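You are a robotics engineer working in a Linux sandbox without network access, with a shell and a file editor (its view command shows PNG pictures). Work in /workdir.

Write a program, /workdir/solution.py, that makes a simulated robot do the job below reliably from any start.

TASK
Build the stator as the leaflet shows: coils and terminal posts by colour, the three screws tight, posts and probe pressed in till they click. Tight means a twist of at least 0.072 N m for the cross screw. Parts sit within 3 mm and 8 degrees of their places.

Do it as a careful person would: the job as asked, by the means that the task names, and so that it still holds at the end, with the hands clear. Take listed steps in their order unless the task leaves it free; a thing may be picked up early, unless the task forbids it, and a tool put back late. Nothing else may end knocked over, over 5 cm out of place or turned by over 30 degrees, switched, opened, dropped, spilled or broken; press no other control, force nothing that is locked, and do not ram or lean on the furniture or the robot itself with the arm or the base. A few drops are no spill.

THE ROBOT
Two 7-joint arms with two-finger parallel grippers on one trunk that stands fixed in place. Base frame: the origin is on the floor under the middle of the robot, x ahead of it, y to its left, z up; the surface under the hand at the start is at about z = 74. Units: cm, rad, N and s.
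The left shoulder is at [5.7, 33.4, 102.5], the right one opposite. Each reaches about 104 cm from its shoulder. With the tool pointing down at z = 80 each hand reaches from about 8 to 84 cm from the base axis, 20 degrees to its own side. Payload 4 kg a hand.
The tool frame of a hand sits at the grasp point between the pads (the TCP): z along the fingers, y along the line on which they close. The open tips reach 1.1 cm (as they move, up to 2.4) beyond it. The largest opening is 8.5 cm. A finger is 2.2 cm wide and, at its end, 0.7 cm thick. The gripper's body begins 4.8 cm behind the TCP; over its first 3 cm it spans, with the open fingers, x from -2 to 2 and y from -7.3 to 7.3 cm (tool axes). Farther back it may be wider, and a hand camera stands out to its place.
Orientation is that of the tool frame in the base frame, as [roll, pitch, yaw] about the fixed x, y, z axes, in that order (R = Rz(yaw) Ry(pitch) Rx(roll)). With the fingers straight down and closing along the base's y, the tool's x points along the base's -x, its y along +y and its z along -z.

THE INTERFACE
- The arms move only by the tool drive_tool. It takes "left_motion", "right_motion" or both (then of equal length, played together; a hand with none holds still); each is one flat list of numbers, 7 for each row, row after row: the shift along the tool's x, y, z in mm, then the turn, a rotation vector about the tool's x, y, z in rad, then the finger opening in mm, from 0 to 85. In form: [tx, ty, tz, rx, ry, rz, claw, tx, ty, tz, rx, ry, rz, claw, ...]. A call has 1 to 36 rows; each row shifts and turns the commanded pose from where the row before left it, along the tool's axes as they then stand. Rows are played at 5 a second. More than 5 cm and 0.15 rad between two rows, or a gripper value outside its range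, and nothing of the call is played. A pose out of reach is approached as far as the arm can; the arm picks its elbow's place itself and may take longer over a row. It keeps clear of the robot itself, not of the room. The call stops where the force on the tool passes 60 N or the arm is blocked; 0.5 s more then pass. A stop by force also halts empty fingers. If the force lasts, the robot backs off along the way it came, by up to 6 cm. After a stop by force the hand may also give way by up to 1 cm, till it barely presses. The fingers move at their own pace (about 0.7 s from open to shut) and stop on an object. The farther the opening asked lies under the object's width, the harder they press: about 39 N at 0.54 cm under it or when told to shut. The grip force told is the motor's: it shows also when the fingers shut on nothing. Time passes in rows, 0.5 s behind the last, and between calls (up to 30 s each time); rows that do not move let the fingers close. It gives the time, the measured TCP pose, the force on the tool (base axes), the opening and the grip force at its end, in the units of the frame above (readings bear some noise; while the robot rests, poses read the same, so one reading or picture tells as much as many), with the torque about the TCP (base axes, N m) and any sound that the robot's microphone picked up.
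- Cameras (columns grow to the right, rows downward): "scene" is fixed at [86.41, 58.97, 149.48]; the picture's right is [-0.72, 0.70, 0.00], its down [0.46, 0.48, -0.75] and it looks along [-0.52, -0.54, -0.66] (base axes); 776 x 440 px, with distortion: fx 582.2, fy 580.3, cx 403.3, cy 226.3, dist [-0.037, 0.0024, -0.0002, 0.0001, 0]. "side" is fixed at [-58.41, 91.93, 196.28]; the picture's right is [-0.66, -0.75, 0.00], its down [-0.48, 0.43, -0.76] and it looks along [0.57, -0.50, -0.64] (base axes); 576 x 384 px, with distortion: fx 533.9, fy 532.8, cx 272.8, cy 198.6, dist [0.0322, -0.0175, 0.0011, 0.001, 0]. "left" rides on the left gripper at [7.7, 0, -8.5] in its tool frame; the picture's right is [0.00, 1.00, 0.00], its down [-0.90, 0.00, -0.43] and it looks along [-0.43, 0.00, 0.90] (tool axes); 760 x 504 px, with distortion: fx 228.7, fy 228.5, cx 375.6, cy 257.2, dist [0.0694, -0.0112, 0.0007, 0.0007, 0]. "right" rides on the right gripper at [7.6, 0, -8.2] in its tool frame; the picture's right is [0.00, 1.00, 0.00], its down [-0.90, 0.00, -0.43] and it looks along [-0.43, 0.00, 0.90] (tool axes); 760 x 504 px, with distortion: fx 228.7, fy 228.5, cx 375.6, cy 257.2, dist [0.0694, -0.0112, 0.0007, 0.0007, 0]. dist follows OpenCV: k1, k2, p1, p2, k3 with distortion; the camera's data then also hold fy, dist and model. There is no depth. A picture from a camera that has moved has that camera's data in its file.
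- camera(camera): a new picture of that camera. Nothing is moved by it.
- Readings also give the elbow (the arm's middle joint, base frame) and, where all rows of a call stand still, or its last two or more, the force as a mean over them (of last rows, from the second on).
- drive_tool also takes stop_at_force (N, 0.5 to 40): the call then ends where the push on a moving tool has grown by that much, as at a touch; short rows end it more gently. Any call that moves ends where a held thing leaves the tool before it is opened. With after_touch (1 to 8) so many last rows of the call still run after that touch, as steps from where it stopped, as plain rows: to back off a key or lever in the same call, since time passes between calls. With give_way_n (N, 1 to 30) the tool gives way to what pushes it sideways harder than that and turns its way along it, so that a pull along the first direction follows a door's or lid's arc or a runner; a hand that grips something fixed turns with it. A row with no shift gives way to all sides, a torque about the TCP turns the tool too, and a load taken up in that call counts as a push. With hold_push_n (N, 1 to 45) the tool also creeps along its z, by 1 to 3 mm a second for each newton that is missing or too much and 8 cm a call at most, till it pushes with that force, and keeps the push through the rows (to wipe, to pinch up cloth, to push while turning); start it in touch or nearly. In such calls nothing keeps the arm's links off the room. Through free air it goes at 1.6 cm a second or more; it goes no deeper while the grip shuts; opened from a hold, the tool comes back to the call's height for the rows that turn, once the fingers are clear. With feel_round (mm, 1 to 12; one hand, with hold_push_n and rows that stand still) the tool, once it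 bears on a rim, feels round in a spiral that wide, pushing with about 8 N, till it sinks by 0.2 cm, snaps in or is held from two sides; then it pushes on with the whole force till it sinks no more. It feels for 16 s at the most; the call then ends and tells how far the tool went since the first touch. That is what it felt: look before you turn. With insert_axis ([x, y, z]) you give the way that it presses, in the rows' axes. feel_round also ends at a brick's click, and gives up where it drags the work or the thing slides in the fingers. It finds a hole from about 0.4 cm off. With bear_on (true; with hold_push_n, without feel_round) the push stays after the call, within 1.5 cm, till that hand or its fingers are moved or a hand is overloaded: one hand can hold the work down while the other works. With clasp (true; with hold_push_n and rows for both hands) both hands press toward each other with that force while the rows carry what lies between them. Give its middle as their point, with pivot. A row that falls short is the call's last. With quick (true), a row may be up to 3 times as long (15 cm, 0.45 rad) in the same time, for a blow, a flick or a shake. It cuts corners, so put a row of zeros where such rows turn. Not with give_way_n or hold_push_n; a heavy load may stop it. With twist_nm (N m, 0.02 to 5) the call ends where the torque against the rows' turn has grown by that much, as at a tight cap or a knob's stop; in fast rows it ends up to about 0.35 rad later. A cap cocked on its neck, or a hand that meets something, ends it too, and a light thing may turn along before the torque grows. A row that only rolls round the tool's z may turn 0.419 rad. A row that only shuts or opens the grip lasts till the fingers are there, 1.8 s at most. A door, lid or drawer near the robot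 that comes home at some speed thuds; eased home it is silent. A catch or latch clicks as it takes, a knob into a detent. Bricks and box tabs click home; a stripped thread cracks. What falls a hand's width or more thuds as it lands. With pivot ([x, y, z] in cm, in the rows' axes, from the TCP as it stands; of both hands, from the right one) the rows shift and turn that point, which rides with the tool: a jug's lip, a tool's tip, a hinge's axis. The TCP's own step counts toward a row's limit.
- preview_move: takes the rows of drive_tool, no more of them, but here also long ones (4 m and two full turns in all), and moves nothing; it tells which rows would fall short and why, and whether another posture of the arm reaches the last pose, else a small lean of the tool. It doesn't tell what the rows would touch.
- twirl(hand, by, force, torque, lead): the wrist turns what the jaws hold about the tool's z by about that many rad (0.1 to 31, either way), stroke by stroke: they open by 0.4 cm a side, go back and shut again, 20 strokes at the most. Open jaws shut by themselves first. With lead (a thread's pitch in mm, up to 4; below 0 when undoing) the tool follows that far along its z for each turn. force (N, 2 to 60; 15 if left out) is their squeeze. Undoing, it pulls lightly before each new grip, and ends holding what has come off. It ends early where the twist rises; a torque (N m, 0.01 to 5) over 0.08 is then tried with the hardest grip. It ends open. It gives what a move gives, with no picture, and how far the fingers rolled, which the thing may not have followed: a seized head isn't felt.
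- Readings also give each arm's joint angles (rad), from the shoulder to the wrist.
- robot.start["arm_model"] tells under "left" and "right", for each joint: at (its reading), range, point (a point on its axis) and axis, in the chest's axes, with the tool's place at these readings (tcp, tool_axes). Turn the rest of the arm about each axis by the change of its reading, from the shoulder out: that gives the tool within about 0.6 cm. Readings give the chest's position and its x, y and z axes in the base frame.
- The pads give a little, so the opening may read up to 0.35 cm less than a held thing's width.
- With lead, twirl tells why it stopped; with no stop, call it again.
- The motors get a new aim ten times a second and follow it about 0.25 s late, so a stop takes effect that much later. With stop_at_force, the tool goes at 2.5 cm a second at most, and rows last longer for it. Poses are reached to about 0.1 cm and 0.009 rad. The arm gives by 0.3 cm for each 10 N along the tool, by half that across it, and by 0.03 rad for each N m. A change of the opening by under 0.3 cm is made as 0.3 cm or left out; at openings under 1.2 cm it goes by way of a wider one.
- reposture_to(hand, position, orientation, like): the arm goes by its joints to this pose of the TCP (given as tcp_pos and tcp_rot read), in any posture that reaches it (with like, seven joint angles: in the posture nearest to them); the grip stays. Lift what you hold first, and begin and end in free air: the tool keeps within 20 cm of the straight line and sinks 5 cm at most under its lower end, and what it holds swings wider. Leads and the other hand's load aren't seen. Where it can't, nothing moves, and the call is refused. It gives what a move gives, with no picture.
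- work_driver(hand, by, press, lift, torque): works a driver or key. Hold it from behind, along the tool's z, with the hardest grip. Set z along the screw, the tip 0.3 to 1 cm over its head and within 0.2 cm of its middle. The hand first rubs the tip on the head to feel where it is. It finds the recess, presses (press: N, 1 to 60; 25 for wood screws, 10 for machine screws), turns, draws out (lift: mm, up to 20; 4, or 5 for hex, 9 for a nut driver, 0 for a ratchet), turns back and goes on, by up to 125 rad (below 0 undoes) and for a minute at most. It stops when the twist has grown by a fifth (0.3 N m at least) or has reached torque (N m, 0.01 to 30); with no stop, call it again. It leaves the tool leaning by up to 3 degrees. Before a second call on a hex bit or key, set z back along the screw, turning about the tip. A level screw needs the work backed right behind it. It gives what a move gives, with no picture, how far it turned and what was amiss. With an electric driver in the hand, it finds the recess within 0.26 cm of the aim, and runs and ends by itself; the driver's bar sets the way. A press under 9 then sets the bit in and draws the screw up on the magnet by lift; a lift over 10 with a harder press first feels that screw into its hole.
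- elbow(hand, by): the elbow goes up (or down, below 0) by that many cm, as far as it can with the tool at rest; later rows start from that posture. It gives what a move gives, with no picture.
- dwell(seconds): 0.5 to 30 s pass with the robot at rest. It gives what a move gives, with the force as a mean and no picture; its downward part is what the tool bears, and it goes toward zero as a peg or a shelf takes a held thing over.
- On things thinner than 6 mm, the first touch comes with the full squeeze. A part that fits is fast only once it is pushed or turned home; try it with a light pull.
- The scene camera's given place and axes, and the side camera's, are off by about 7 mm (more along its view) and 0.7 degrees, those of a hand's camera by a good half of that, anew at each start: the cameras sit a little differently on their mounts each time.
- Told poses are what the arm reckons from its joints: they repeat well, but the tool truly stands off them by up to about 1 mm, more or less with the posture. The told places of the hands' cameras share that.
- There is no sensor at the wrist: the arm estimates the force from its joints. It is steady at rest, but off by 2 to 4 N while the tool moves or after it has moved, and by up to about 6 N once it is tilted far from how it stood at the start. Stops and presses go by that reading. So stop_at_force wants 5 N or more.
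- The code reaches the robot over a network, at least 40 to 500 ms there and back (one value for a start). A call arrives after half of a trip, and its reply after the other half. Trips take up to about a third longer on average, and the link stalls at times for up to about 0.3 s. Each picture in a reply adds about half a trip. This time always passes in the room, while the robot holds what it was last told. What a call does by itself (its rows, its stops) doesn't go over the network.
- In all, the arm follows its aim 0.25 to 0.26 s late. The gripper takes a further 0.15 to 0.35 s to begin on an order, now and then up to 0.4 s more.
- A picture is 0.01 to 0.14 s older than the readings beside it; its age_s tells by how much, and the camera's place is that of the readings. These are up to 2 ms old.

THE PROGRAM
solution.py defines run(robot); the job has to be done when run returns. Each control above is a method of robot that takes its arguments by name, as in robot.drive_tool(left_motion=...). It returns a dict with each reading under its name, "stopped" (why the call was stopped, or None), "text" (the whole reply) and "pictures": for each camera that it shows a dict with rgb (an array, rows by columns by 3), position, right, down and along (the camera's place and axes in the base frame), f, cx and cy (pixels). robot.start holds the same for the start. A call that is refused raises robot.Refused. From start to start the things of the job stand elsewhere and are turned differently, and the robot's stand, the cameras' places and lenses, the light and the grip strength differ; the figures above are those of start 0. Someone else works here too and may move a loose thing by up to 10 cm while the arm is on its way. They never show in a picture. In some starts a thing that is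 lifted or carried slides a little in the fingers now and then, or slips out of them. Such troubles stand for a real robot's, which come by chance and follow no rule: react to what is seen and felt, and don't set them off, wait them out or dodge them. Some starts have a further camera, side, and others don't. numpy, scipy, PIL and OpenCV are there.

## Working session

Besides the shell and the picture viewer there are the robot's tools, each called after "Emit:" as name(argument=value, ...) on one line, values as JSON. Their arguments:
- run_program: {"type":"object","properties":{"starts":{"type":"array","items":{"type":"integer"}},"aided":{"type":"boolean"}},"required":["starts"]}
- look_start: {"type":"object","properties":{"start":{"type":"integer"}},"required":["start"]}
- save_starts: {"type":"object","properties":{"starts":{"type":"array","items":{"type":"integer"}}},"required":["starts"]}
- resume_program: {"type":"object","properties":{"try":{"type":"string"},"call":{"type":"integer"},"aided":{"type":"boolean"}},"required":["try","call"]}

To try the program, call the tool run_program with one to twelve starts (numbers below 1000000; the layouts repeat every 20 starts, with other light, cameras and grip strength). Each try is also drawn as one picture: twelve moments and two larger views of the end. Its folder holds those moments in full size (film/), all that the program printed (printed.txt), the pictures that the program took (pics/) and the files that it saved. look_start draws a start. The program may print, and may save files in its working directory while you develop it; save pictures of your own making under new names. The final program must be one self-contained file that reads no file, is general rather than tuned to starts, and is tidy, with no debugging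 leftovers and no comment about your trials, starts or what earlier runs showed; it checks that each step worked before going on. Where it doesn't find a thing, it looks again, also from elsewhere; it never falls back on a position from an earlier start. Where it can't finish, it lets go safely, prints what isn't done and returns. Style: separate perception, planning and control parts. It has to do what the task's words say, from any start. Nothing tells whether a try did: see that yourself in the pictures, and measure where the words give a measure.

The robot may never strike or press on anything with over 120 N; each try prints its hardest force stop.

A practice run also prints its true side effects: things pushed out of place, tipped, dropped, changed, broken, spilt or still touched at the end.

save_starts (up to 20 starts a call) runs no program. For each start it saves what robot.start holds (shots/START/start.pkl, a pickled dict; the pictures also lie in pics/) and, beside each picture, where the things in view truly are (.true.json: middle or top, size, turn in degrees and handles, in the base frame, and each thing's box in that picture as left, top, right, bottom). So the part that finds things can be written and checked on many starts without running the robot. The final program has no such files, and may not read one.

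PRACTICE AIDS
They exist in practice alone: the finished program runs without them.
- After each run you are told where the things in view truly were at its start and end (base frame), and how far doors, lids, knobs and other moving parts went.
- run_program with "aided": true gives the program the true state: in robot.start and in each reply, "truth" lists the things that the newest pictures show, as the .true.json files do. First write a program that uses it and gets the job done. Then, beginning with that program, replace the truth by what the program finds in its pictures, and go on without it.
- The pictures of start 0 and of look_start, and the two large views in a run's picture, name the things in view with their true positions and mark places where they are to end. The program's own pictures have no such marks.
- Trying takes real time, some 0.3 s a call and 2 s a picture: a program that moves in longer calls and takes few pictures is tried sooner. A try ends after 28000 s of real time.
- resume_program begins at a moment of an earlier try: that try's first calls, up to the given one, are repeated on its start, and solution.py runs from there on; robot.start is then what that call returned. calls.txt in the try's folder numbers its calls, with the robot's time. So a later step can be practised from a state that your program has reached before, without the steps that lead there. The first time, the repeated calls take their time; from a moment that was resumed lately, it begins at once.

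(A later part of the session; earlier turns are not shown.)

```bash
cd /workdir && cat src/22_shapes.py
```

```text
# An outline gives the edges of a thing, in its own frame, as they show from an eye in that frame.

def faces_eye(edges, eye):
    """For the edges of a top face: whether the wall below them can be seen."""
    return (np.cross(edges.tangents, UP) * (eye - edges.points)).sum(1) > 0


def silhouette(edges, eye, depth):
    """A top face's edges, moved to the wall's foot where the wall shows."""
    return Edges(edges.points - depth * faces_eye(edges, eye)[:, None] * UP, edges.tangents, edges.contrasts)


def lit_top(edges, eye):
    """A coloured top face's edges; against its own wall it stands out only by being brighter."""
    return Edges(edges.points, edges.tangents,
                 np.where(faces_eye(edges, eye)[:, None], CONTRASTS["pale"], edges.contrasts))


def sector(material, inner, outer, height, first, last, count):
    return joined([arc(material, height * UP, outer, count, first, last),
                   arc(material, height * UP, inner, count, last, first),
                   line(material, polar(inner, first, height), polar(outer, first, height), 3),
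                   line(material, polar(outer, last, height), polar(inner, last, height), 3)])


def plate_outline(eye):
    """What shows of the housing at every stage."""
    edges = [arc("pale", PROBE_HOLE, 0.8, 16), arc("dark", PROBE_HOLE, 0.3, 8)]
    for quarter in range(4):
        ends = apply(turn(z=quarter * np.pi / 2), [[PLATE_HALF, -5, PLATE_TOP], [PLATE_HALF, 5, PLATE_TOP]])
        edges.append(silhouette(line("grey", *ends, 8), eye, PLATE_TOP))
    return joined(edges)


def housing_outline(eye):
    edges = [plate_outline(eye), arc("pale", 2.56 * UP, 1.8, 24)]
    for centre in polar(EAR_CIRCLE, EARS, PILLAR_TOP):
        edges += [arc("pale", centre, 0.7, 20), arc("dark", centre, 0.26, 10)]
    for colour, angles in POCKETS.items():
        for angle in angles:
            edges += [sector(colour, 4.67, 5.31, RIM_TOP, angle - rad(11.9), angle + rad(11.9), 3),
                      arc("pale", RIM_TOP * UP, 5.31, 6, angle + rad(14), angle + rad(46)),
                      arc("pale", RIM_TOP * UP, 4.67, 6, angle + rad(46), angle + rad(14))]
    return joined(edges)


def ring_outline(eye):
    top = RING_TOP * UP
    walls = [arc("dark", top, RING_INNER, 30, 2 * np.pi, 0)]
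    edges = []
    for angle in EARS:
        walls += [arc("dark", top, RING_OUTER, 5, angle + rad(a), angle + rad(a + 22)) for a in (16, 76)]
        walls.append(arc("dark", polar(EAR_CIRCLE, angle, RING_TOP), 0.8, 10, angle - 1.4, angle + 1.4))
    for colour, angle in SOCKETS.items():
        centre = polar(SOCKET_CIRCLE, angle, SOCKET_TOP)
        edges += [lit_top(arc(colour, centre, 0.755, 18), eye), arc("dark", centre, 0.267, 10)]
    for centre in polar(PIN_CIRCLE, np.arange(6) * np.pi / 3, RING_TOP + 0.02):
        edges.append(arc("copper", centre, 0.52, 12))
    return joined(edges + [silhouette(joined(walls), eye, RING_TOP)])


def coil_outline(colour):
    """The coloured caps of yoke and shoe; towards the winding only their tops stand out."""
    caps, tops = [], []
    for open_side, wound_side, top, depth, half, count in ((COIL_OUTER, 3.89, COIL_TOP, 0.85, rad(26.6), 14),
                                                           (COIL_INNER, 2.35, 4.95, 0.65, -rad(24.5), 8)):
        ends = [line(colour, polar(wound_side, -half, top), polar(open_side, -half, top), 6),
                line(colour, polar(open_side, half, top), polar(wound_side, half, top), 6)]
        caps.append((joined([arc(colour, top * UP, open_side, count, -half, half)] + ends), depth))
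        tops.append(arc(colour, top * UP, wound_side, count, half, -half))
    return lambda eye: joined([lit_top(joined(tops), eye)] + [silhouette(cap, eye, depth) for cap, depth in caps])


def bow(inner, outer, half):
    """The corners of a piece of a ring, anticlockwise."""
    fan = np.linspace(-half, half, 4)
    return np.r_[polar(outer, fan), polar(inner, fan[::-1])]


COIL_CORNERS = np.r_[bow(*YOKE[:3]), bow(*SHOE[:3])]


def prism_edges(material, corners, low, high, free, eye):
    """The border of what shows of an upright prism. Free tells which of its foot and top aren't covered."""
    following = np.roll(corners, -1, 0)
    walls = 1 * ((np.cross(following - corners, UP) * (eye - corners)).sum(1) > 0)
    foot, top = free[0] and eye[2] < low, free[1] and eye[2] > high
    lines = [(a + low * UP, b + low * UP, wall - foot) for a, b, wall in zip(corners, following, walls)]
    lines += [(a + high * UP, b + high * UP, top - wall) for a, b, wall in zip(corners, following, walls)]
    lines += [(a + low * UP, a + high * UP, sense) for a, sense in zip(corners, np.roll(walls, 1) - walls)]
    return joined([line(material, *(a, b)[::sense], int(2 + 2.5 * np.linalg.norm(b - a)))
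                   for a, b, sense in lines if sense])


def toppled_outline(colour):
    """A coil's four caps and its pin, as they show from any side."""
    body = [box((2.3, -0.95, 0.3), (3.85, 0.95, 4.7))]
    for inner, outer, half, heights in (YOKE, SHOE):
        body += [solid(bow(inner, outer, half)[[k, k + 1, 6 - k, 7 - k]], 0, heights[3]) for k in range(3)]
    pin = circle(0.17, 4, 0) + polar(PIN_CIRCLE, 0)
    caps = [(bow(*shape), *heights[k:k + 2], (k == 0, k == 2)) for *shape, heights in (YOKE, SHOE) for k in (0, 2)]
    hulls = [solid(corners[[0, 1, 2, 3, 4, 7]], low, high) for corners, low, high, _ in caps]

    def outline(eye):
        edges = [prism_edges("brass", pin, COIL_TOP + 0.15, PIN_TOP, (False, True), eye)] * 3
        for cap, twin in zip(caps, np.roll(hulls, 2, 0)):
            border = prism_edges(colour, *cap, eye)
            edges.append(border[~crosses([twin], eye, 2 * border.points - eye, 0.05)])
        edges = joined(edges)
        return edges[~crosses(body, eye, edges.points + 0.15 * unit(eye - edges.points))]
    return outline


def peg_outline(peg):
    def outline(eye):
        sight = unit(peg.middle - eye)
        side = unit(np.cross(sight, UP))
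        lengthwise = np.cross(side, sight)
        parts = []
        for index, (first, last, radius, material) in enumerate(peg.sections):
            count = int(2 + 6 * (last - first))
            across = np.arctan2(side[1], side[0])
            sense = np.sign(np.cross(UP, side) @ lengthwise) * np.pi
            edges = joined([line(material, radius * side + first * UP, radius * side + last * UP, count),
                            line(material, last * UP - radius * side, first * UP - radius * side, count),
                            arc(material, last * UP, radius, int(3 + 10 * radius), across, across + sense),
                            arc(material, first * UP, radius, int(3 + 10 * radius), across + sense,
                                across + 2 * sense)])
            keep = np.ones(len(edges.points), bool)
            for other, (low, high, wide, stuff) in enumerate(peg.sections):
                if other != index and ((other - index) * sight[2] < 0 or stuff == material):
                    half = np.sqrt(np.maximum(wide ** 2 - (edges.points @ side) ** 2, 0))
                    place, bulge = edges.points @ lengthwise, half * abs(sight[2]) + 0.03
                    keep &= ~((half > 0.05) & (place > low * lengthwise[2] - bulge)
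                              & (place < high * lengthwise[2] + bulge))
            parts.append(edges[keep])
        return joined(parts)
    return outline


def driver_outline(eye):
    """The driver's edges, but for where it is pointed or rounded."""
    edges = peg_outline(DRIVER)(eye)
    heights = edges.points[:, 2]
    return edges[~np.any([(low < heights) & (heights < high)
                          for low, high in ((-1, 0.5), (10.1, 11), (12.75, 14.8), (19.5, 21))], 0)]


def bit_outline(eye):
    """The end of the driver's shaft, which looks dark from the hand that holds it."""
    radius, toward = DRIVER.sections[0][2], np.arctan2(eye[1], eye[0])
    side = polar(radius, toward + np.pi / 2)
    return joined([line("dark", side + 0.6 * UP, side + 5 * UP, 12), line("dark", 5 * UP - side, 0.6 * UP - side, 12),
                   arc("dark", 0.5 * UP, radius, 8, toward - 0.8, toward + 0.8)])


def rack_outline(eye):
    corners = np.array([(1, 1, 0), (-1, 1, 0), (-1, -1, 0), (1, -1, 0)]) * [RACK_LENGTH / 2, RACK_WIDTH / 2, 0]
    corners[:, 2] = RACK_TOP
    sides = [line("pale", corners[k], corners[k + 1], 16) for k in (0, 2)]
    return joined(sides + [arc("dark", hole, 0.22, 8) for hole in RACK_HOLES])


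def leaflet_outline(eye):
    corners = on_leaflet((0, 0.5), (1, -1))[[2, 0, 1, 3]]
    return joined([line("pale", corners[k], corners[k + 1], count) for k, count in enumerate((8, 30, 8))])


def pads_outline(gap):
    tip, half = fingertip(gap), gap / 2 + 0.03
    corners = [((1.1, half + 0.12, tip - 0.373), (1.1, half + 0.55, tip - 0.373), 4),
               ((1.1, half + 0.637, tip - 0.6), (1.1, half + 0.637, tip - 1.15), 5),
               ((-0.6, half, tip), (0.6, half, tip), 6),
               ((-1.11, half, tip - 3.5), (-1.11, half, tip - 0.8), 14)]
    mirror = np.array([1, -1, 1])
    edges = joined([line("dark", last, first, count) for first, last, count in corners]
                   + [line("dark", mirror * first, mirror * last, count) for first, last, count in corners])
    return lambda eye: edges


def grid(xs, ys, z):
    return np.array([(x, y, z) for x in xs for y in ys], float)


def circle(radius, count, z):
    return polar(radius, np.arange(count) * 2 * np.pi / count, z)


def around(centres, radius, count=4):
    return (np.reshape(centres, (-1, 1, 3)) + circle(radius, count, 0)).reshape(-1, 3)


def housing_pattern(empty):
    tops = np.r_[polar(EAR_CIRCLE, EARS, PILLAR_TOP), [PROBE_HOLE]]
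    marks = [("pale", around(top, 0.48)) for top in tops]
    marks += [("grey", polar(8.4, rad([45, 135, 315]), PLATE_TOP)), ("not pale", around(tops, 1.1))]
    if not empty:
        return Pattern("pale", tops[:3], marks + [("not pale", tops), ("not bench", circle(6.6, 12, 1.2))], 90)
    for colour, angles in POCKETS.items():
        marks += [(colour, polar(5.0, angle + rad([-6, 0, 6]), RIM_TOP)) for angle in angles]
    return Pattern("blue", polar(5.0, POCKETS["blue"], RIM_TOP), marks, 72)


def ring_pattern():
    marks = [(colour, around(polar(SOCKET_CIRCLE, angle, SOCKET_TOP), 0.5)) for colour, angle in SOCKETS.items()]
    marks += [("dark", polar(PIN_CIRCLE, rad([30, 150, 270]), RING_TOP)),
              ("dark", polar(5.6, EARS, RING_TOP)),
              ("copper", around(circle(PIN_CIRCLE, 6, RING_TOP), 0.38))]
    return Pattern("blue", polar(SOCKET_CIRCLE, SOCKETS["blue"], SOCKET_TOP)[None], marks, 72)


def coil_pattern(colour):
    fan = rad(np.linspace(-22, 22, 5))
    beside = np.r_[polar(4.3, rad([-38, 38]), COIL_TOP), polar(2.2, rad([-50, 50]), 4.95),
                   polar(5.6, fan[::2], COIL_TOP), polar(1.0, fan[2:3], 4.95)]
    marks = [(colour, polar(4.26, fan[:2], COIL_TOP)), (colour, polar(4.26, fan[3:], COIL_TOP)),
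             (colour, polar(2.2, fan, 4.95)), ("not " + colour, beside),
             ("copper", polar(3.1, fan[1:4], 4.7)), ("not bench", polar(3.3, 0, np.array([1.0, 2.5, 4.0])))]
    return Pattern(colour, polar(4.26, 0, COIL_TOP)[None], marks)


def toppled(down):
    """A coil's pose on the bench, below its middle, when it lies on the side at an angle. Its pin is towards x."""
    pose = turn(y=np.pi / 2) @ turn(z=-down) @ shift(*-COIL_MIDDLE)
    return raised(pose, -apply(pose, COIL_CORNERS)[:, 2].min())


def toppled_pattern(colour, down):
    """The caps with the iron between them, on what faces up, and the pin on one end only."""
    pose, marks = toppled(down), []
    for inner, outer, half, heights in (YOKE, SHOE):
        skin = np.r_[polar(inner, half * np.linspace(-0.8, 0.8, 5)), polar(outer, half * np.linspace(-0.8, 0.8, 5)),
                     polar((inner + outer) / 2, np.array([-half, half]))]
        skin = skin[np.argsort(-apply(pose, skin)[:, 2])[:4]]
        if apply(pose, skin)[:, 2].max() > 1.4:
            marks += [(colour, skin + np.mean(cap) * UP) for cap in (heights[2:], heights[:2])]
            iron = np.concatenate([skin + z * UP for z in (1.1, 2.5, 3.8)])
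            marks += [("not bench", iron), ("not " + colour, iron)]
    pin = polar(PIN_CIRCLE, 0, np.array([5.7, 5.95]))
    marks += [("not bench", pin), ("bench", polar(PIN_CIRCLE, rad([-15, 0, 15]), -1.2))]
    marks = [(material, apply(pose, points)) for material, points in marks]
    return Pattern(colour, marks[0][1].mean(0)[None], marks)


def lying(peg):
    """A lying peg's pose in a frame on the bench below its middle, with x towards its head."""
    return shift(z=peg.height) @ turn(y=np.pi / 2 - peg.lean) @ shift(z=-peg.length / 2)


def peg_pattern(peg):
    marks, beside = [], []
    for first, last, radius, material in peg.sections:
        lengths = first + (last - first) * np.array([0.2, 0.5, 0.8])
        marks.append((material, [(0, y * radius, z) for z in lengths for y in (-0.5, 0, 0.5)]))
        beside += [(0, y * (radius + 0.35), lengths[1]) for y in (-1, 1)]
    main = max(peg.sections, key=lambda section: (section[1] - section[0]) * section[2])[3]
    marks += [("bench", beside), ("bench", [(0, 0, -0.55), (0, 0, peg.length + 0.7)]), ("not " + main, beside)]
    marks = [(material, apply(lying(peg), points)) for material, points in marks]
    anchor = next(points.mean(0) for material, points in marks if material == main)
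    return Pattern(main, anchor[None], marks, 24)


def upended_pattern():
    """A screw that stands on its head."""
    head, beside = circle(0.27, 8, 0.4), circle(0.8, 12, 0.2)
    return Pattern("steel", 0.6 * UP[None], [("steel", head), ("steel", np.array([[1.0], [1.4], [1.8]]) * UP),
                                             ("bench", beside), ("not steel", beside)], 1)


def driver_pattern():
    def strip(heights, sides):
        return apply(lying(DRIVER), [(0, y, z) for z in heights for y in sides])

    marks = [("yellow", strip((10.9, 11.9), (-0.7, 0, 0.7))), ("dark", strip((13.9, 15.8, 17.8), (-0.9, 0, 0.9))),
             ("yellow", strip((19.8,), (-0.9, 0, 0.9))), ("bench", strip((1, 4, 7), (-1.0, 1.0))),
             ("not dark", strip((11.4, 16), (-2.6, 2.6))), ("not bench", strip((0.9, 3, 5.5, 8), (0,)))]
    return Pattern("yellow", marks[0][1].mean(0)[None], marks, 60)


def rack_pattern():
    lengths = np.linspace(-1, 1, 9) * (RACK_LENGTH / 2 - 0.6)
    marks = [("pale", grid(half, (-1.1, 1.1), RACK_TOP)) for half in (lengths[:2], lengths[2:7], lengths[7:])]
    marks += [("bench", grid(lengths, (y,), 0.6)) for y in (-2.9, 2.9)]
    marks += [("not pale", grid((x,), (-1, 0, 1), 0.6)) for x in (-14.6, 14.6)]
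    return Pattern("pale", np.array([[0, 0, RACK_TOP]]), marks, 60)


def on_leaflet(ups, sides):
    """Points on the leaflet's face: a share of the way up, and a share of the way to either side."""
    return np.array([LEAFLET_FOOT + up * (LEAFLET_TOP - LEAFLET_FOOT) + [0, side * LEAFLET_WIDTH / 2, 0]
                     for up in ups for side in sides])


def leaflet_pattern():
    across = np.linspace(-0.9, 0.9, 7)
    marks = [("pale", on_leaflet((0.04,), across)), ("bench", on_leaflet((0,), across) - [1.3, 0, 0])]
    for side in (-1, 1):
        marks += [("pale", on_leaflet((0.05, 0.2, 0.4), (0.94 * side,))),
                  ("bench", on_leaflet((0.02, 0.06), (1.08 * side,)))]
    return Pattern("pale", marks[0][1], marks)
```

```bash
cd /workdir && cat src/24_scene.py
```

```text
@dataclass(eq=False)
class Kind:
    """A sort of thing: how many there are, how it looks and what room it takes, in its own frame.

    Rest is its pose in the frame of its pattern, which lies on the bench. Balls cover it when carried.
    Toppled holds its other looks, for when it has fallen over.
    """
    name: str
    count: int
    pattern: Pattern
    outline: object
    solids: list
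    balls: np.ndarray = None
    middle: tuple = (0, 0, 0)
    rest: np.ndarray = None
    peg: Peg = None
    toppled: tuple = ()


def coil_kind(colour):
    fan = rad(np.linspace(-27, 27, 4))
    outline = np.r_[polar(COIL_OUTER + 0.05, fan), polar(COIL_INNER, fan[[3, 0]])]
    kind = Kind(colour + " coil", 2, coil_pattern(colour), coil_outline(colour),
                [solid(outline, 0, COIL_TOP), drum(polar(PIN_CIRCLE, 0), 0.15, 0, PIN_TOP)],
                np.array([(3.4, y, z, 1.5) for y in (-0.8, 0.8) for z in (1.2, 4.0)]), COIL_MIDDLE, np.eye(4))
    kind.toppled = [replace(kind, pattern=toppled_pattern(colour, down), outline=toppled_outline(colour),
                            rest=toppled(down)) for down in rad([0, 119, 180, 241])]
    return kind


def ring_kind():
    solids = [drum(0, RING_OUTER, 0, RING_TOP)] + [drum(ear, 0.8, 0, RING_TOP) for ear in polar(EAR_CIRCLE, EARS)]
    solids += [drum(polar(SOCKET_CIRCLE, angle), 0.76, 0, SOCKET_TOP) for angle in SOCKETS.values()]
    return Kind("ring", 1, ring_pattern(), ring_outline, solids,
                np.c_[circle(5.8, 12, 0.9), np.full(12, 1.1)], rest=np.eye(4))


def peg_kind(peg, count=1, pattern=None, outline=None):
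    balls = [(0, 0, z, radius) for low, high, radius, _ in peg.sections
             for z in np.linspace(low, high, int(high - low) // 2 + 3)[1:-1]]
    return Kind(peg.name, count, pattern or peg_pattern(peg), outline or peg_outline(peg),
                [drum(0, radius, low, high) for low, high, radius, _ in peg.sections],
                np.array(balls), peg.middle, lying(peg), peg)


HOUSING = Kind("housing", 1, housing_pattern(True), housing_outline,
               [box((-PLATE_HALF, -PLATE_HALF, 0), (PLATE_HALF, PLATE_HALF, PLATE_TOP)), drum(0, 5.3, 0, RIM_TOP),
                drum(PROBE_HOLE, 0.8, 0, PROBE_HOLE[2])]
               + [drum(ear, 0.7, 0, PILLAR_TOP) for ear in polar(EAR_CIRCLE, EARS)], rest=np.eye(4))
RACK = Kind("rack", 1, rack_pattern(), rack_outline,
            [box((-RACK_LENGTH / 2, -RACK_WIDTH / 2, 0), (RACK_LENGTH / 2, RACK_WIDTH / 2, RACK_TOP)),
             box((-13.9, -RACK_WIDTH / 2, 0), (13.9, RACK_WIDTH / 2, 0.6))], rest=np.eye(4))
LEAFLET = Kind("leaflet", 1, leaflet_pattern(), leaflet_outline,
               placed(turn(x=np.pi / 2), [solid([(-9.7, 0), (9.9, 0), (5.9, 26.8), (5.3, 26.8)], -21.1, 21.1)]))
COILS = {colour: coil_kind(colour) for colour in POCKETS}
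RING = ring_kind()
SCREWS = peg_kind(SCREW, 3)
SCREWDRIVER = peg_kind(DRIVER, 1, driver_pattern(), driver_outline)
TERMINALS = {colour: peg_kind(peg) for colour, peg in POSTS.items()}
SENSOR = peg_kind(PROBE)
BIG_TO_SMALL = [HOUSING, RACK, RING, SCREWDRIVER, *COILS.values(), SENSOR, *TERMINALS.values(), SCREWS]


@dataclass(eq=False)
class Hole:
    """Where a peg goes: the place of its tip, in the frame of ring or housing, and how deep that lies."""
    kind: Kind
    tip: np.ndarray
    depth: float
    in_ring: bool = True


SCREW_HOLES = [Hole(SCREWS, polar(EAR_CIRCLE, angle, -0.3), RING_TOP + 0.3) for angle in EARS]
CLICK_HOLES = [Hole(TERMINALS[colour], polar(SOCKET_CIRCLE, angle, SOCKET_TOP - 0.9), 0.9)
               for colour, angle in SOCKETS.items()] + [Hole(SENSOR, PROBE_HOLE - 2.4 * UP, 2.4, False)]


@dataclass(eq=False)
class Thing:
    """A thing that was seen: how well it matched, from how far and in how many views; and grasps tried in vain."""
    kind: Kind
    pose: np.ndarray
    score: float = 1.0
    range: float = 0.0
    views: int = 1
    tried: tuple = ()

    @property
    def middle(self):
        return apply(self.pose, self.kind.middle)

    @property
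    def solids(self):
        return placed(self.pose, self.kind.solids)

    @property
    def stands(self):
        return self.pose[2, 2] > 0.8

    @property
    def defies_grip(self):
        return self.pose[2, 2] < -0.8 or len(self.tried) > 3


def settled(views, kind, pose):
    """Fits a thing that rests on the bench to views. Thin shafts, like ends and arcs need several beginnings."""
    pivot = shift(*apply(pose, kind.middle))
    poses, spreads = [pose], [0.4, 0.4, 0.04, 0, 0, 0.12]
    if kind is SCREWDRIVER:
        poses = [about(apply(pose, 14 * UP), turn(z=yaw)) @ pose @ shift(z=slide)
                 for yaw in rad([-4, -2, 0, 2, 4]) for slide in (-0.7, 0, 0.6)]
    elif kind is LEAFLET:
        spreads = [0.4, 0.4, 0, 0, 0, 0.01]
    elif kind in TERMINALS.values():
        poses.append(about(pivot[:3, 3], turn(z=np.pi)) @ pose)
    elif kind in COILS.values():
        poses += [pose @ turn(z=yaw) for yaw in rad([-14, -7, 7, 14])]
    elif kind.middle is COIL_MIDDLE:
        poses = [about(apply(pose, (COIL_MIDDLE[0], 0, COIL_TOP / 2)), turn(z=yaw)) @ pose @ shift(z=slide)
                 for yaw in (0, np.pi) for slide in (-0.5, 0, 0.5)]
        spreads = [0.4, 0.4, 0.1, 0.04, 0.04, 0.12]
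    return best_of(fit(views, kind.outline, first, spreads, pivot=pivot) for first in poses)


def best_of(fits):
    return max(fits, key=lambda result: result.share)


def in_fingers(view, kind, pose):
    """Fits a held part, given and found in the tool frame. It may have slid or tipped between the pads."""
    grip, pose = view.tool @ shift(z=fingertip(view.gap) - 0.5), view.tool @ pose
    found = fit([view], kind.outline, pose, [0.12, 0.05, 0.05, 0.01, 0.02, 0.01], (3, 2, 1.5), grip)
    if found.share < 0.75:
        slides = ((0, 0, 0), (0.4, 0, 0), (-0.4, 0, 0), (0, 0.5, 0), (0, 1.0, 0), (0, 0, 0.15), (0, 0, -0.15))
        slid = best_of(fit([view], kind.outline, grip @ shift(x, 0, z) @ turn(y=tip) @ inverse(grip) @ pose,
                           [0.3, 0.04, 0.3, 0.015, 0.1, 0.015], (6, 4, 3, 2, 1.5), grip) for x, z, tip in slides)
        found = slid if slid.share > found.share + 0.12 else found
    return replace(found, pose=inverse(view.tool) @ found.pose)


def bit_in_view(view, pose):
    """Fits the held driver's end, seen against the bench. It tips about the place where the pads hold it."""
    grip = view.tool @ shift(z=fingertip(view.gap) - 1.2)
    firsts = [grip @ turn(x, y) @ inverse(grip) @ view.tool @ pose
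              for x in np.linspace(-0.075, 0.075, 7) for y in np.linspace(-0.12, 0.12, 9)]
    found = best_of(fit([view], bit_outline, first, [0, 0, 0, 0.03, 0.03, 0], (4, 3, 2, 1.5), grip) for first in firsts)
    return Fit(inverse(view.tool) @ found.pose, found.share, found.sureness)


def in_seat(view, kind, seat):
    """Fits a part that was let go at its seat; it may have stuck higher up."""
    return best_of(fit([view], kind.outline, raised(seat, height), [0.1, 0.1, 0.3, 0.02, 0.02, 0.03],
                       pivot=shift(*apply(seat, kind.middle))) for height in (0, 0.8, 1.6))


def calibrate_colours(views):
    """Sets a camera's white balance so that the bench, which fills most of these views, looks as usual."""
    colours = []
    for view in views:
        spots = grid(np.arange(32, 75), view.eye[1] + np.arange(-30, 31), BENCH)
        colours.append(view.sample(view.rgb, view.project(spots[view.sees(spots, 0.5)])))
    colours = np.concatenate(colours) + 1.0
    gains = np.array(BENCH_COLOUR) / np.median(colours / colours[:, 1:2], 0)
    views[0].mount.gains = np.clip(gains, 0.65, 1.5).astype(np.float32)
    for view in views:
        view.maps.clear()


def calibrate_by_pads(views):
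    """Finds where a hand's camera sits from where the finger pads show."""
    sightings = [(view, pads_outline(view.gap), lambda six, v=view: inverse(v.told @ step(six)) @ v.tool, False)
                 for view in views]
    tries = [refine(sightings, [0.6, 0.6, 1.0, 0, 0, 0], (8, 5, 3, 2, 1.5), (x, y, z, 0, 0, 0))
             for x, y, z in itertools.product((0, -0.45, 0.45), (-0.25, 0.25), (0, -1, 1))]
    views[0].mount.error = max(tries, key=lambda result: result[1])[0]


def calibrate_by_housing(views, housing):
    """Finds how a hand's camera sits and where the housing is, from views at several yaws."""
    mount, sightings = views[0].mount, []
    for view in views:
        def seen(numbers, view=view):
            return inverse(view.told @ step(numbers[:6]))

        sightings += [(view, housing_outline, lambda n, seen=seen: seen(n) @ housing @ step(n[6:]), True),
                      (view, pads_outline(view.gap), lambda n, seen=seen, v=view: seen(n) @ v.tool, False)]
    spreads = [0.6, 0.6, 1.0, 0.01, 0.01, 0.01, 0.5, 0.5, 0.5, 0.003, 0.003, 0.05]
    numbers, share, _ = refine(sightings, spreads, (6, 4, 3, 2, 2, 1.5, 1.5), np.r_[mount.error, np.zeros(6)])
    if share < 0.45:
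        raise Setback("the housing doesn't look as it should")
    mount.error = numbers[:6]
    pose = housing @ step(numbers[6:])
    return upright(*pose[:3, 3], yaw_of(pose))


class Scene:
    """What is known of the bench: loose things, what is fitted into the housing, and marks that look like things."""

    CELLS = np.stack(np.meshgrid(np.arange(10.0, 105), np.arange(-85.0, 86), indexing="ij"), -1)

    def __init__(self):
        self.bench, self.surveyed = BENCH, False
        self.things, self.fitted, self.marks = [], [], []
        self.bare = np.zeros(self.CELLS.shape[:2], bool)

    def wanted(self, kind):
        """How many of a kind must still lie about."""
        return kind.count - sum(thing.kind is kind for thing in self.fitted)

    def loose(self, kind):
        """The likeliest things of a kind, as many as are wanted at most."""
        things = [thing for thing in self.things if thing.kind is kind]
        return sorted(things, key=lambda thing: -thing.score - 0.04 * min(thing.views, 4))[:self.wanted(kind)]

    def missing(self):
        return [kind for kind in BIG_TO_SMALL if len(self.loose(kind)) < self.wanted(kind)]

    @property
    def housing(self):
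        return self.loose(HOUSING)[0]

    @property
    def ring(self):
        """The fitted ring, or None."""
        return next((part for part in self.fitted if part.kind is RING), None)

    def seat(self, hole):
        """The pose of a peg in its hole."""
        return self.housing.pose @ (self.ring.pose if hole.in_ring else np.eye(4)) @ shift(*hole.tip)

    def seated(self):
        """The fitted parts, in the base frame."""
        return [Thing(part.kind, self.housing.pose @ part.pose) for part in self.fitted]

    def solids(self, without=None, kinds=(LEAFLET, *BIG_TO_SMALL)):
        """The room that things take; the fitted parts go with the housing."""
        things = [thing for kind in kinds for thing in self.loose(kind) if thing is not without]
        if any(thing.kind is HOUSING for thing in things):
            things += self.seated()
        return [planes for thing in things for planes in thing.solids]

    def unseen(self):
        """Room to keep out of: at first all of the bench, later either side, where other work may stand."""
        sides = self.CELLS[0, self.bare.sum(0) > 15, 1]
        top = self.bench + LEAFLET_TOP[2]
        if not len(sides):
            return [box((20, -200, 0), (200, 200, top))]
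        return [box((20, -200, 0), (200, sides.min() - 12, top)), box((20, sides.max() + 12, 0), (200, 200, top))]

    def on_bench(self, spots, radius):
        """The share of bare bench around each spot."""
        cells = np.round(np.asarray(spots)[..., None, :2] + circle(radius, 12, 0)[:, :2] - self.CELLS[0, 0])
        inside = ((cells >= 0) & (cells < self.bare.shape)).all(-1)
        cells = np.clip(cells, 0, np.array(self.bare.shape) - 1).astype(int)
        return (self.bare[cells[..., 0], cells[..., 1]] & inside).mean(-1)

    def inland(self, spots):
        """How far spots lie from the edge of the bench, which is the biggest bare patch."""
        patches = cv2.connectedComponents(cv2.erode(self.bare.astype(np.uint8), np.ones((3, 3))))[1]
        cells = self.CELLS[patches == np.bincount(patches[patches > 0], minlength=1).argmax()]
        return 1 - room_from([solid(cv2.convexHull(cells.astype(np.float32))[:, 0], 0, 1000)], spots)

    def risk(self, spots):
        """How bad it would be to drop a thing from each spot: high up, or near the edge, housing or leaflet."""
        height, floor = spots[:, 2] - self.bench, spots * [1, 1, 0] + (self.bench + 0.1) * UP
        spread = 9 + 0.8 * height
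        return (0.05 * height + 2.5 * ramp(self.inland(spots) / spread, 1.1, 0)
                + 2 * ramp(distance(spots, self.housing.middle), 17, 7)
                + 0.8 * ramp(room_from(self.solids(kinds=[LEAFLET]), floor) / spread, 0.9, 0))

    def has_room(self, kind, poses):
        """Whether a thing would lie well on the bench and clear of all others, in each pose."""
        balls = place_balls(poses, kind.balls)
        return ((room_from(self.solids(), balls[..., :3]) > balls[..., 3] + 2)
                & (self.on_bench(balls[..., :3], 4) > 0.7)).all(1)

    def free_spots(self, radius):
        """Places on the bench with bare room around them."""
        spots = self.CELLS[::2, ::2][self.bare[::2, ::2]]
        spots = np.c_[spots, np.full(len(spots), self.bench)]
        spots = spots[(self.on_bench(spots, radius + 1) > 0.8) & (self.on_bench(spots, radius / 2) > 0.8)]
        return spots[room_from(self.solids(), spots + 0.3 * UP) > radius]

    def note_bench(self, view):
        spots = np.concatenate([self.CELLS, np.full(self.bare.shape + (1,), self.bench)], -1)
        self.bare |= view.sees(spots, 0.3) & (view.shows("bench", view.project(spots)) > 0.6)

    def find_leaflet(self, views):
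        places = np.array(list(itertools.product(np.arange(50, 112, 2.0), np.arange(-36, 37, 3.0),
                                                 rad(np.arange(-42, 43, 7.0)))))
        scores = agreement(views, LEAFLET.pattern, places, self.bench)
        score, (x, y, yaw) = max((climb(views, LEAFLET.pattern, places[k], self.bench, 1.5)
                                  for k in np.argsort(-scores)[:6]), key=lambda pair: pair[0])
        if score > 0.5:
            pose = fit(views, leaflet_outline, upright(x, y, self.bench, yaw), [1, 1, 0, 0, 0, 0.05], (8, 5, 3, 2)).pose
            self.things = [thing for thing in self.things if thing.kind is not LEAFLET]
            self.things.append(Thing(LEAFLET, pose, score))

    def sight(self, view, kind, centre=None, within=np.inf):
        """The things of a kind that a view shows on the bench, but not on or behind bigger things."""
        bigger = BIG_TO_SMALL[:BIG_TO_SMALL.index(kind)] + [LEAFLET]
        if kind.peg is None or kind is SCREWDRIVER:
            bigger = [other for other in bigger if other is not RACK]
        others = self.solids(kinds=bigger) if kind is not HOUSING else []

        def allowed(spots, slack=0.5 if kind is SCREWS else 0.15):
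            near = np.flatnonzero((distance(spots, view.eye) < 1.5 * (view.eye[2] - self.bench))
                                  & (distance(spots, spots if centre is None else centre) < within))
            near = near[(self.on_bench(spots[near], 2 + kind.pattern.size / 2) > 0.3) & (self.inland(spots[near]) > 1)]
            return near[~crosses(others, view.eye, spots[near], slack)]

        things = []
        for match, pose in search(view, kind.pattern, self.bench, allowed, 2 * self.wanted(kind) + 1):
            if match > 0.28:
                fitted = settled([view], kind, pose @ kind.rest)
                things.append(Thing(kind, fitted.pose, (match + fitted.share) / 2))
        for guise in kind.toppled if self.surveyed else ():
            for match, pose in search(view, guise.pattern, self.bench, allowed, 2):
                if match > 0.6:
                    fitted = settled([view], guise, pose @ guise.rest)
                    things.append(Thing(kind, fitted.pose, match * (0.15 + fitted.share)))
        things = [thing for thing in things if thing.score > (0.7 if kind is SCREWS else 0.54)]
        if kind is SCREWS and self.surveyed:
            for odd in self.screws_by_walls(view, allowed) + self.upended_screws(view, allowed):
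                things += [odd] * all(distance(odd.middle, thing.middle) > 1.6 for thing in things)
        things = [thing for thing in things if room_from(others, thing.middle) > 0.1
                  and not any(mark.kind is kind and distance(mark.middle, thing.middle) < 0.7 for mark in self.marks)]
        for driver in self.loose(SCREWDRIVER) if kind is SCREWS else ():
            shaft = apply(driver.pose, np.arange(-1, 11, 0.5)[:, None] * UP)
            things = [thing for thing in things if not self.lines_up(view, thing.middle, shaft)]
        if kind.peg and kind is not SCREWDRIVER:
            things += [thing for thing in self.in_rack(view, kind)
                       if centre is None or distance(thing.middle, centre) < within]
        for thing in things:
            thing.range = np.linalg.norm(thing.middle - view.eye)
        return things

    def screws_by_walls(self, view, allowed):
        """Screws that lie against housing, rack or leaflet, with bare bench on one side only."""
        walls = [planes for kind in (HOUSING, RACK, LEAFLET) for thing in self.loose(kind) for planes in thing.solids]
        walled = view.against(walls)

        def beside(spots):
            near = allowed(spots, 0.05)
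            return near[(room_from(walls, spots[near]) < 1.5) & (np.linalg.norm(spots[near] - view.eye, axis=1) < 33)]

        def stands_out(pose):
            around = [[(x, side * y, 0.3) for x, y in ((-1.7, 0.15), (1.7, 0.15), (0, 0.9))] for side in (-1, 1)]
            return view.shows("bench", view.project(apply(pose, around))).min(1).max() > 0.5

        fits = [settled([walled], SCREWS, pose @ SCREWS.rest)
                for match, pose in search(walled, SCREWS.pattern, self.bench, beside, 2)
                if match > 0.84 and stands_out(pose)]
        return [Thing(SCREWS, found.pose, 0.4 + 0.4 * found.share) for found in fits if found.share > 0.5]

    def upended_screws(self, view, allowed):
        return [Thing(SCREWS, pose @ shift(z=SCREW.length) @ turn(x=np.pi), 0.7 * match)
                for match, pose in search(view, upended_pattern(), self.bench, allowed, 5) if match > 0.94]

    @staticmethod
    def lines_up(view, point, others):
        """Whether a view shows a point next to one of some others."""
        return distance(view.on_plane(view.project(others), point[2]), point).min() < 1.2

    def in_rack(self, view, kind):
        """The pegs of a kind that stand in the rack. A screw shows by hiding its hole."""
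        if not self.loose(RACK):
            return []
        holes = apply(self.loose(RACK)[0].pose, RACK_HOLES)
        ways = holes - view.eye
        seen = view.sees(holes, 0.5) & (np.linalg.norm(ways, axis=1) < np.minimum(50, -1.4 * ways[:, 2]))
        if kind is SCREWS:
            seen &= ~crosses(self.solids(kinds=(SENSOR, *TERMINALS.values())), view.eye, holes, 0.4)
            grey = view.image.min(2)
            dots = view.sample(grey, view.project(holes[:, None] + grid(*[np.linspace(-0.2, 0.2, 5)] * 2, 0)))
            white = np.median(view.sample(grey, view.project(holes[:, None] + circle(1.1, 8, 0))), 1)
            depth = (1 - dots.min(1) / white) * np.linalg.norm(ways, axis=1)
            seen &= white > 140
            usual = np.percentile(depth[seen], 65) if seen.sum() >= 3 else 0
            scores = 0.9 - 0.55 * depth / usual if usual > 6 else np.zeros(len(holes))
        else:
            low, high, radius, colour = max(kind.peg.sections, key=lambda section: section[1] - section[0]
                                            if section[3] != "steel" else 0)
            body = np.concatenate([circle(0.8 * radius, 8, RACK_FLOOR - RACK_TOP + z)
                                   for z in np.linspace(low, high, 5)[1:-1]])
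            share = {name: view.shows(name, view.project(holes[:, None] + body)).mean(1)
                     for name in (colour, "red", "blue")}
            scores = 0.9 * ramp(share[colour], 0, 0.3)
            if colour == "yellow":
                scores *= ramp(share["red"] + share["blue"], 0.15, 0.05)
        return [Thing(kind, shift(*hole[:2], self.bench + RACK_FLOOR), score)
                for hole, score in zip(holes[seen], scores[seen]) if score > 0.55]

    def merge(self, new):
        """Adds a sighting; of two at one place, the nearer and better one counts."""
        for old in self.things:
            if old.kind is new.kind and distance(old.middle, new.middle) < 0.5 + 0.6 * new.kind.pattern.size:
                old.views += 1
                if new.score - 0.004 * new.range > old.score - 0.004 * old.range:
                    old.pose, old.score, old.range = new.pose, new.score, new.range
                return
        self.things.append(new)

    def take_in(self, views, kinds):
        """Looks for kinds of things in views."""
        for view in views:
            self.note_bench(view)
        for kind in (kind for kind in BIG_TO_SMALL if kind in kinds and self.wanted(kind)):
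            for view in views:
                for thing in self.sight(view, kind):
                    self.merge(thing)
            if kind in (HOUSING, RACK):
                for thing in self.loose(kind):
                    thing.pose = fit(views, kind.outline, thing.pose, [0.5, 0.5, 0, 0, 0, 0.05], (4, 3, 2)).pose

    def check(self, view, thing):
        """Finds a thing again in a close view; it may have been moved. Forgets it if it isn't there."""
        for other in self.loose(RACK) + self.loose(SCREWDRIVER) + self.loose(LEAFLET):
            if other is not thing and room_from(other.solids, thing.middle) < 6:
                found = settled([view], other.kind, other.pose)
                other.pose = found.pose if found.share > 0.5 else other.pose
        rivals = [other.middle for other in self.loose(thing.kind) if other is not thing]
        found = [new for new in self.sight(view, thing.kind, thing.middle, 15)
                 if all(distance(new.middle, rival) > 1.5 for rival in rivals)]
        if not found:
            self.things.remove(thing)
            return False
        best = max(found, key=lambda new: new.score - 0.01 * distance(new.middle, thing.middle))
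        thing.pose, thing.score, thing.range, thing.views = best.pose, best.score, best.range, 4
        self.things = [other for other in self.things if other is thing or other.kind is not thing.kind
                       or distance(other.middle, thing.middle) > 1.5]
        return True

    def check_housing(self, view):
        """Corrects the poses of housing and ring by a close view. Tells whether the housing has been moved."""
        found, moved = self.fit_stator(view, self.housing.pose), False
        if found.share < 0.45:
            places = search(view, housing_pattern(not self.ring), self.bench,
                            lambda spots: distance(spots, self.housing.middle) < 20, 3)
            best = best_of([found] + [self.fit_stator(view, pose) for _, pose in places])
            found, moved = best, best.share > 0.45 and best is not found
        if found.share > 0.45:
            self.housing.pose = found.pose
            if self.ring:
                ring = fit([view.behind(self.hiding())], ring_outline, found.pose @ self.ring.pose,
                           [0.1, 0.1, 0, 0, 0, 0.02], (3, 2, 1.5))
                self.ring.pose = inverse(found.pose) @ ring.pose if ring.share > 0.5 else self.ring.pose
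        return moved

    def hiding(self):
        """The solids of the fitted parts that hide some of housing and ring."""
        return [planes for part in self.seated() if part.kind is not RING for planes in part.solids]

    def fit_stator(self, view, pose):
        """Fits the housing, as far as it is built."""
        def with_ring(eye):
            ring = self.ring.pose
            return joined([plate_outline(eye), ring_outline(apply(inverse(ring), eye)).moved(ring)])

        hiding = placed(pose @ inverse(self.housing.pose), self.hiding())
        return fit([view.behind(hiding)], with_ring if self.ring else housing_outline, pose,
                   [0.3, 0.3, 0.06, 0, 0, 0.03])
```

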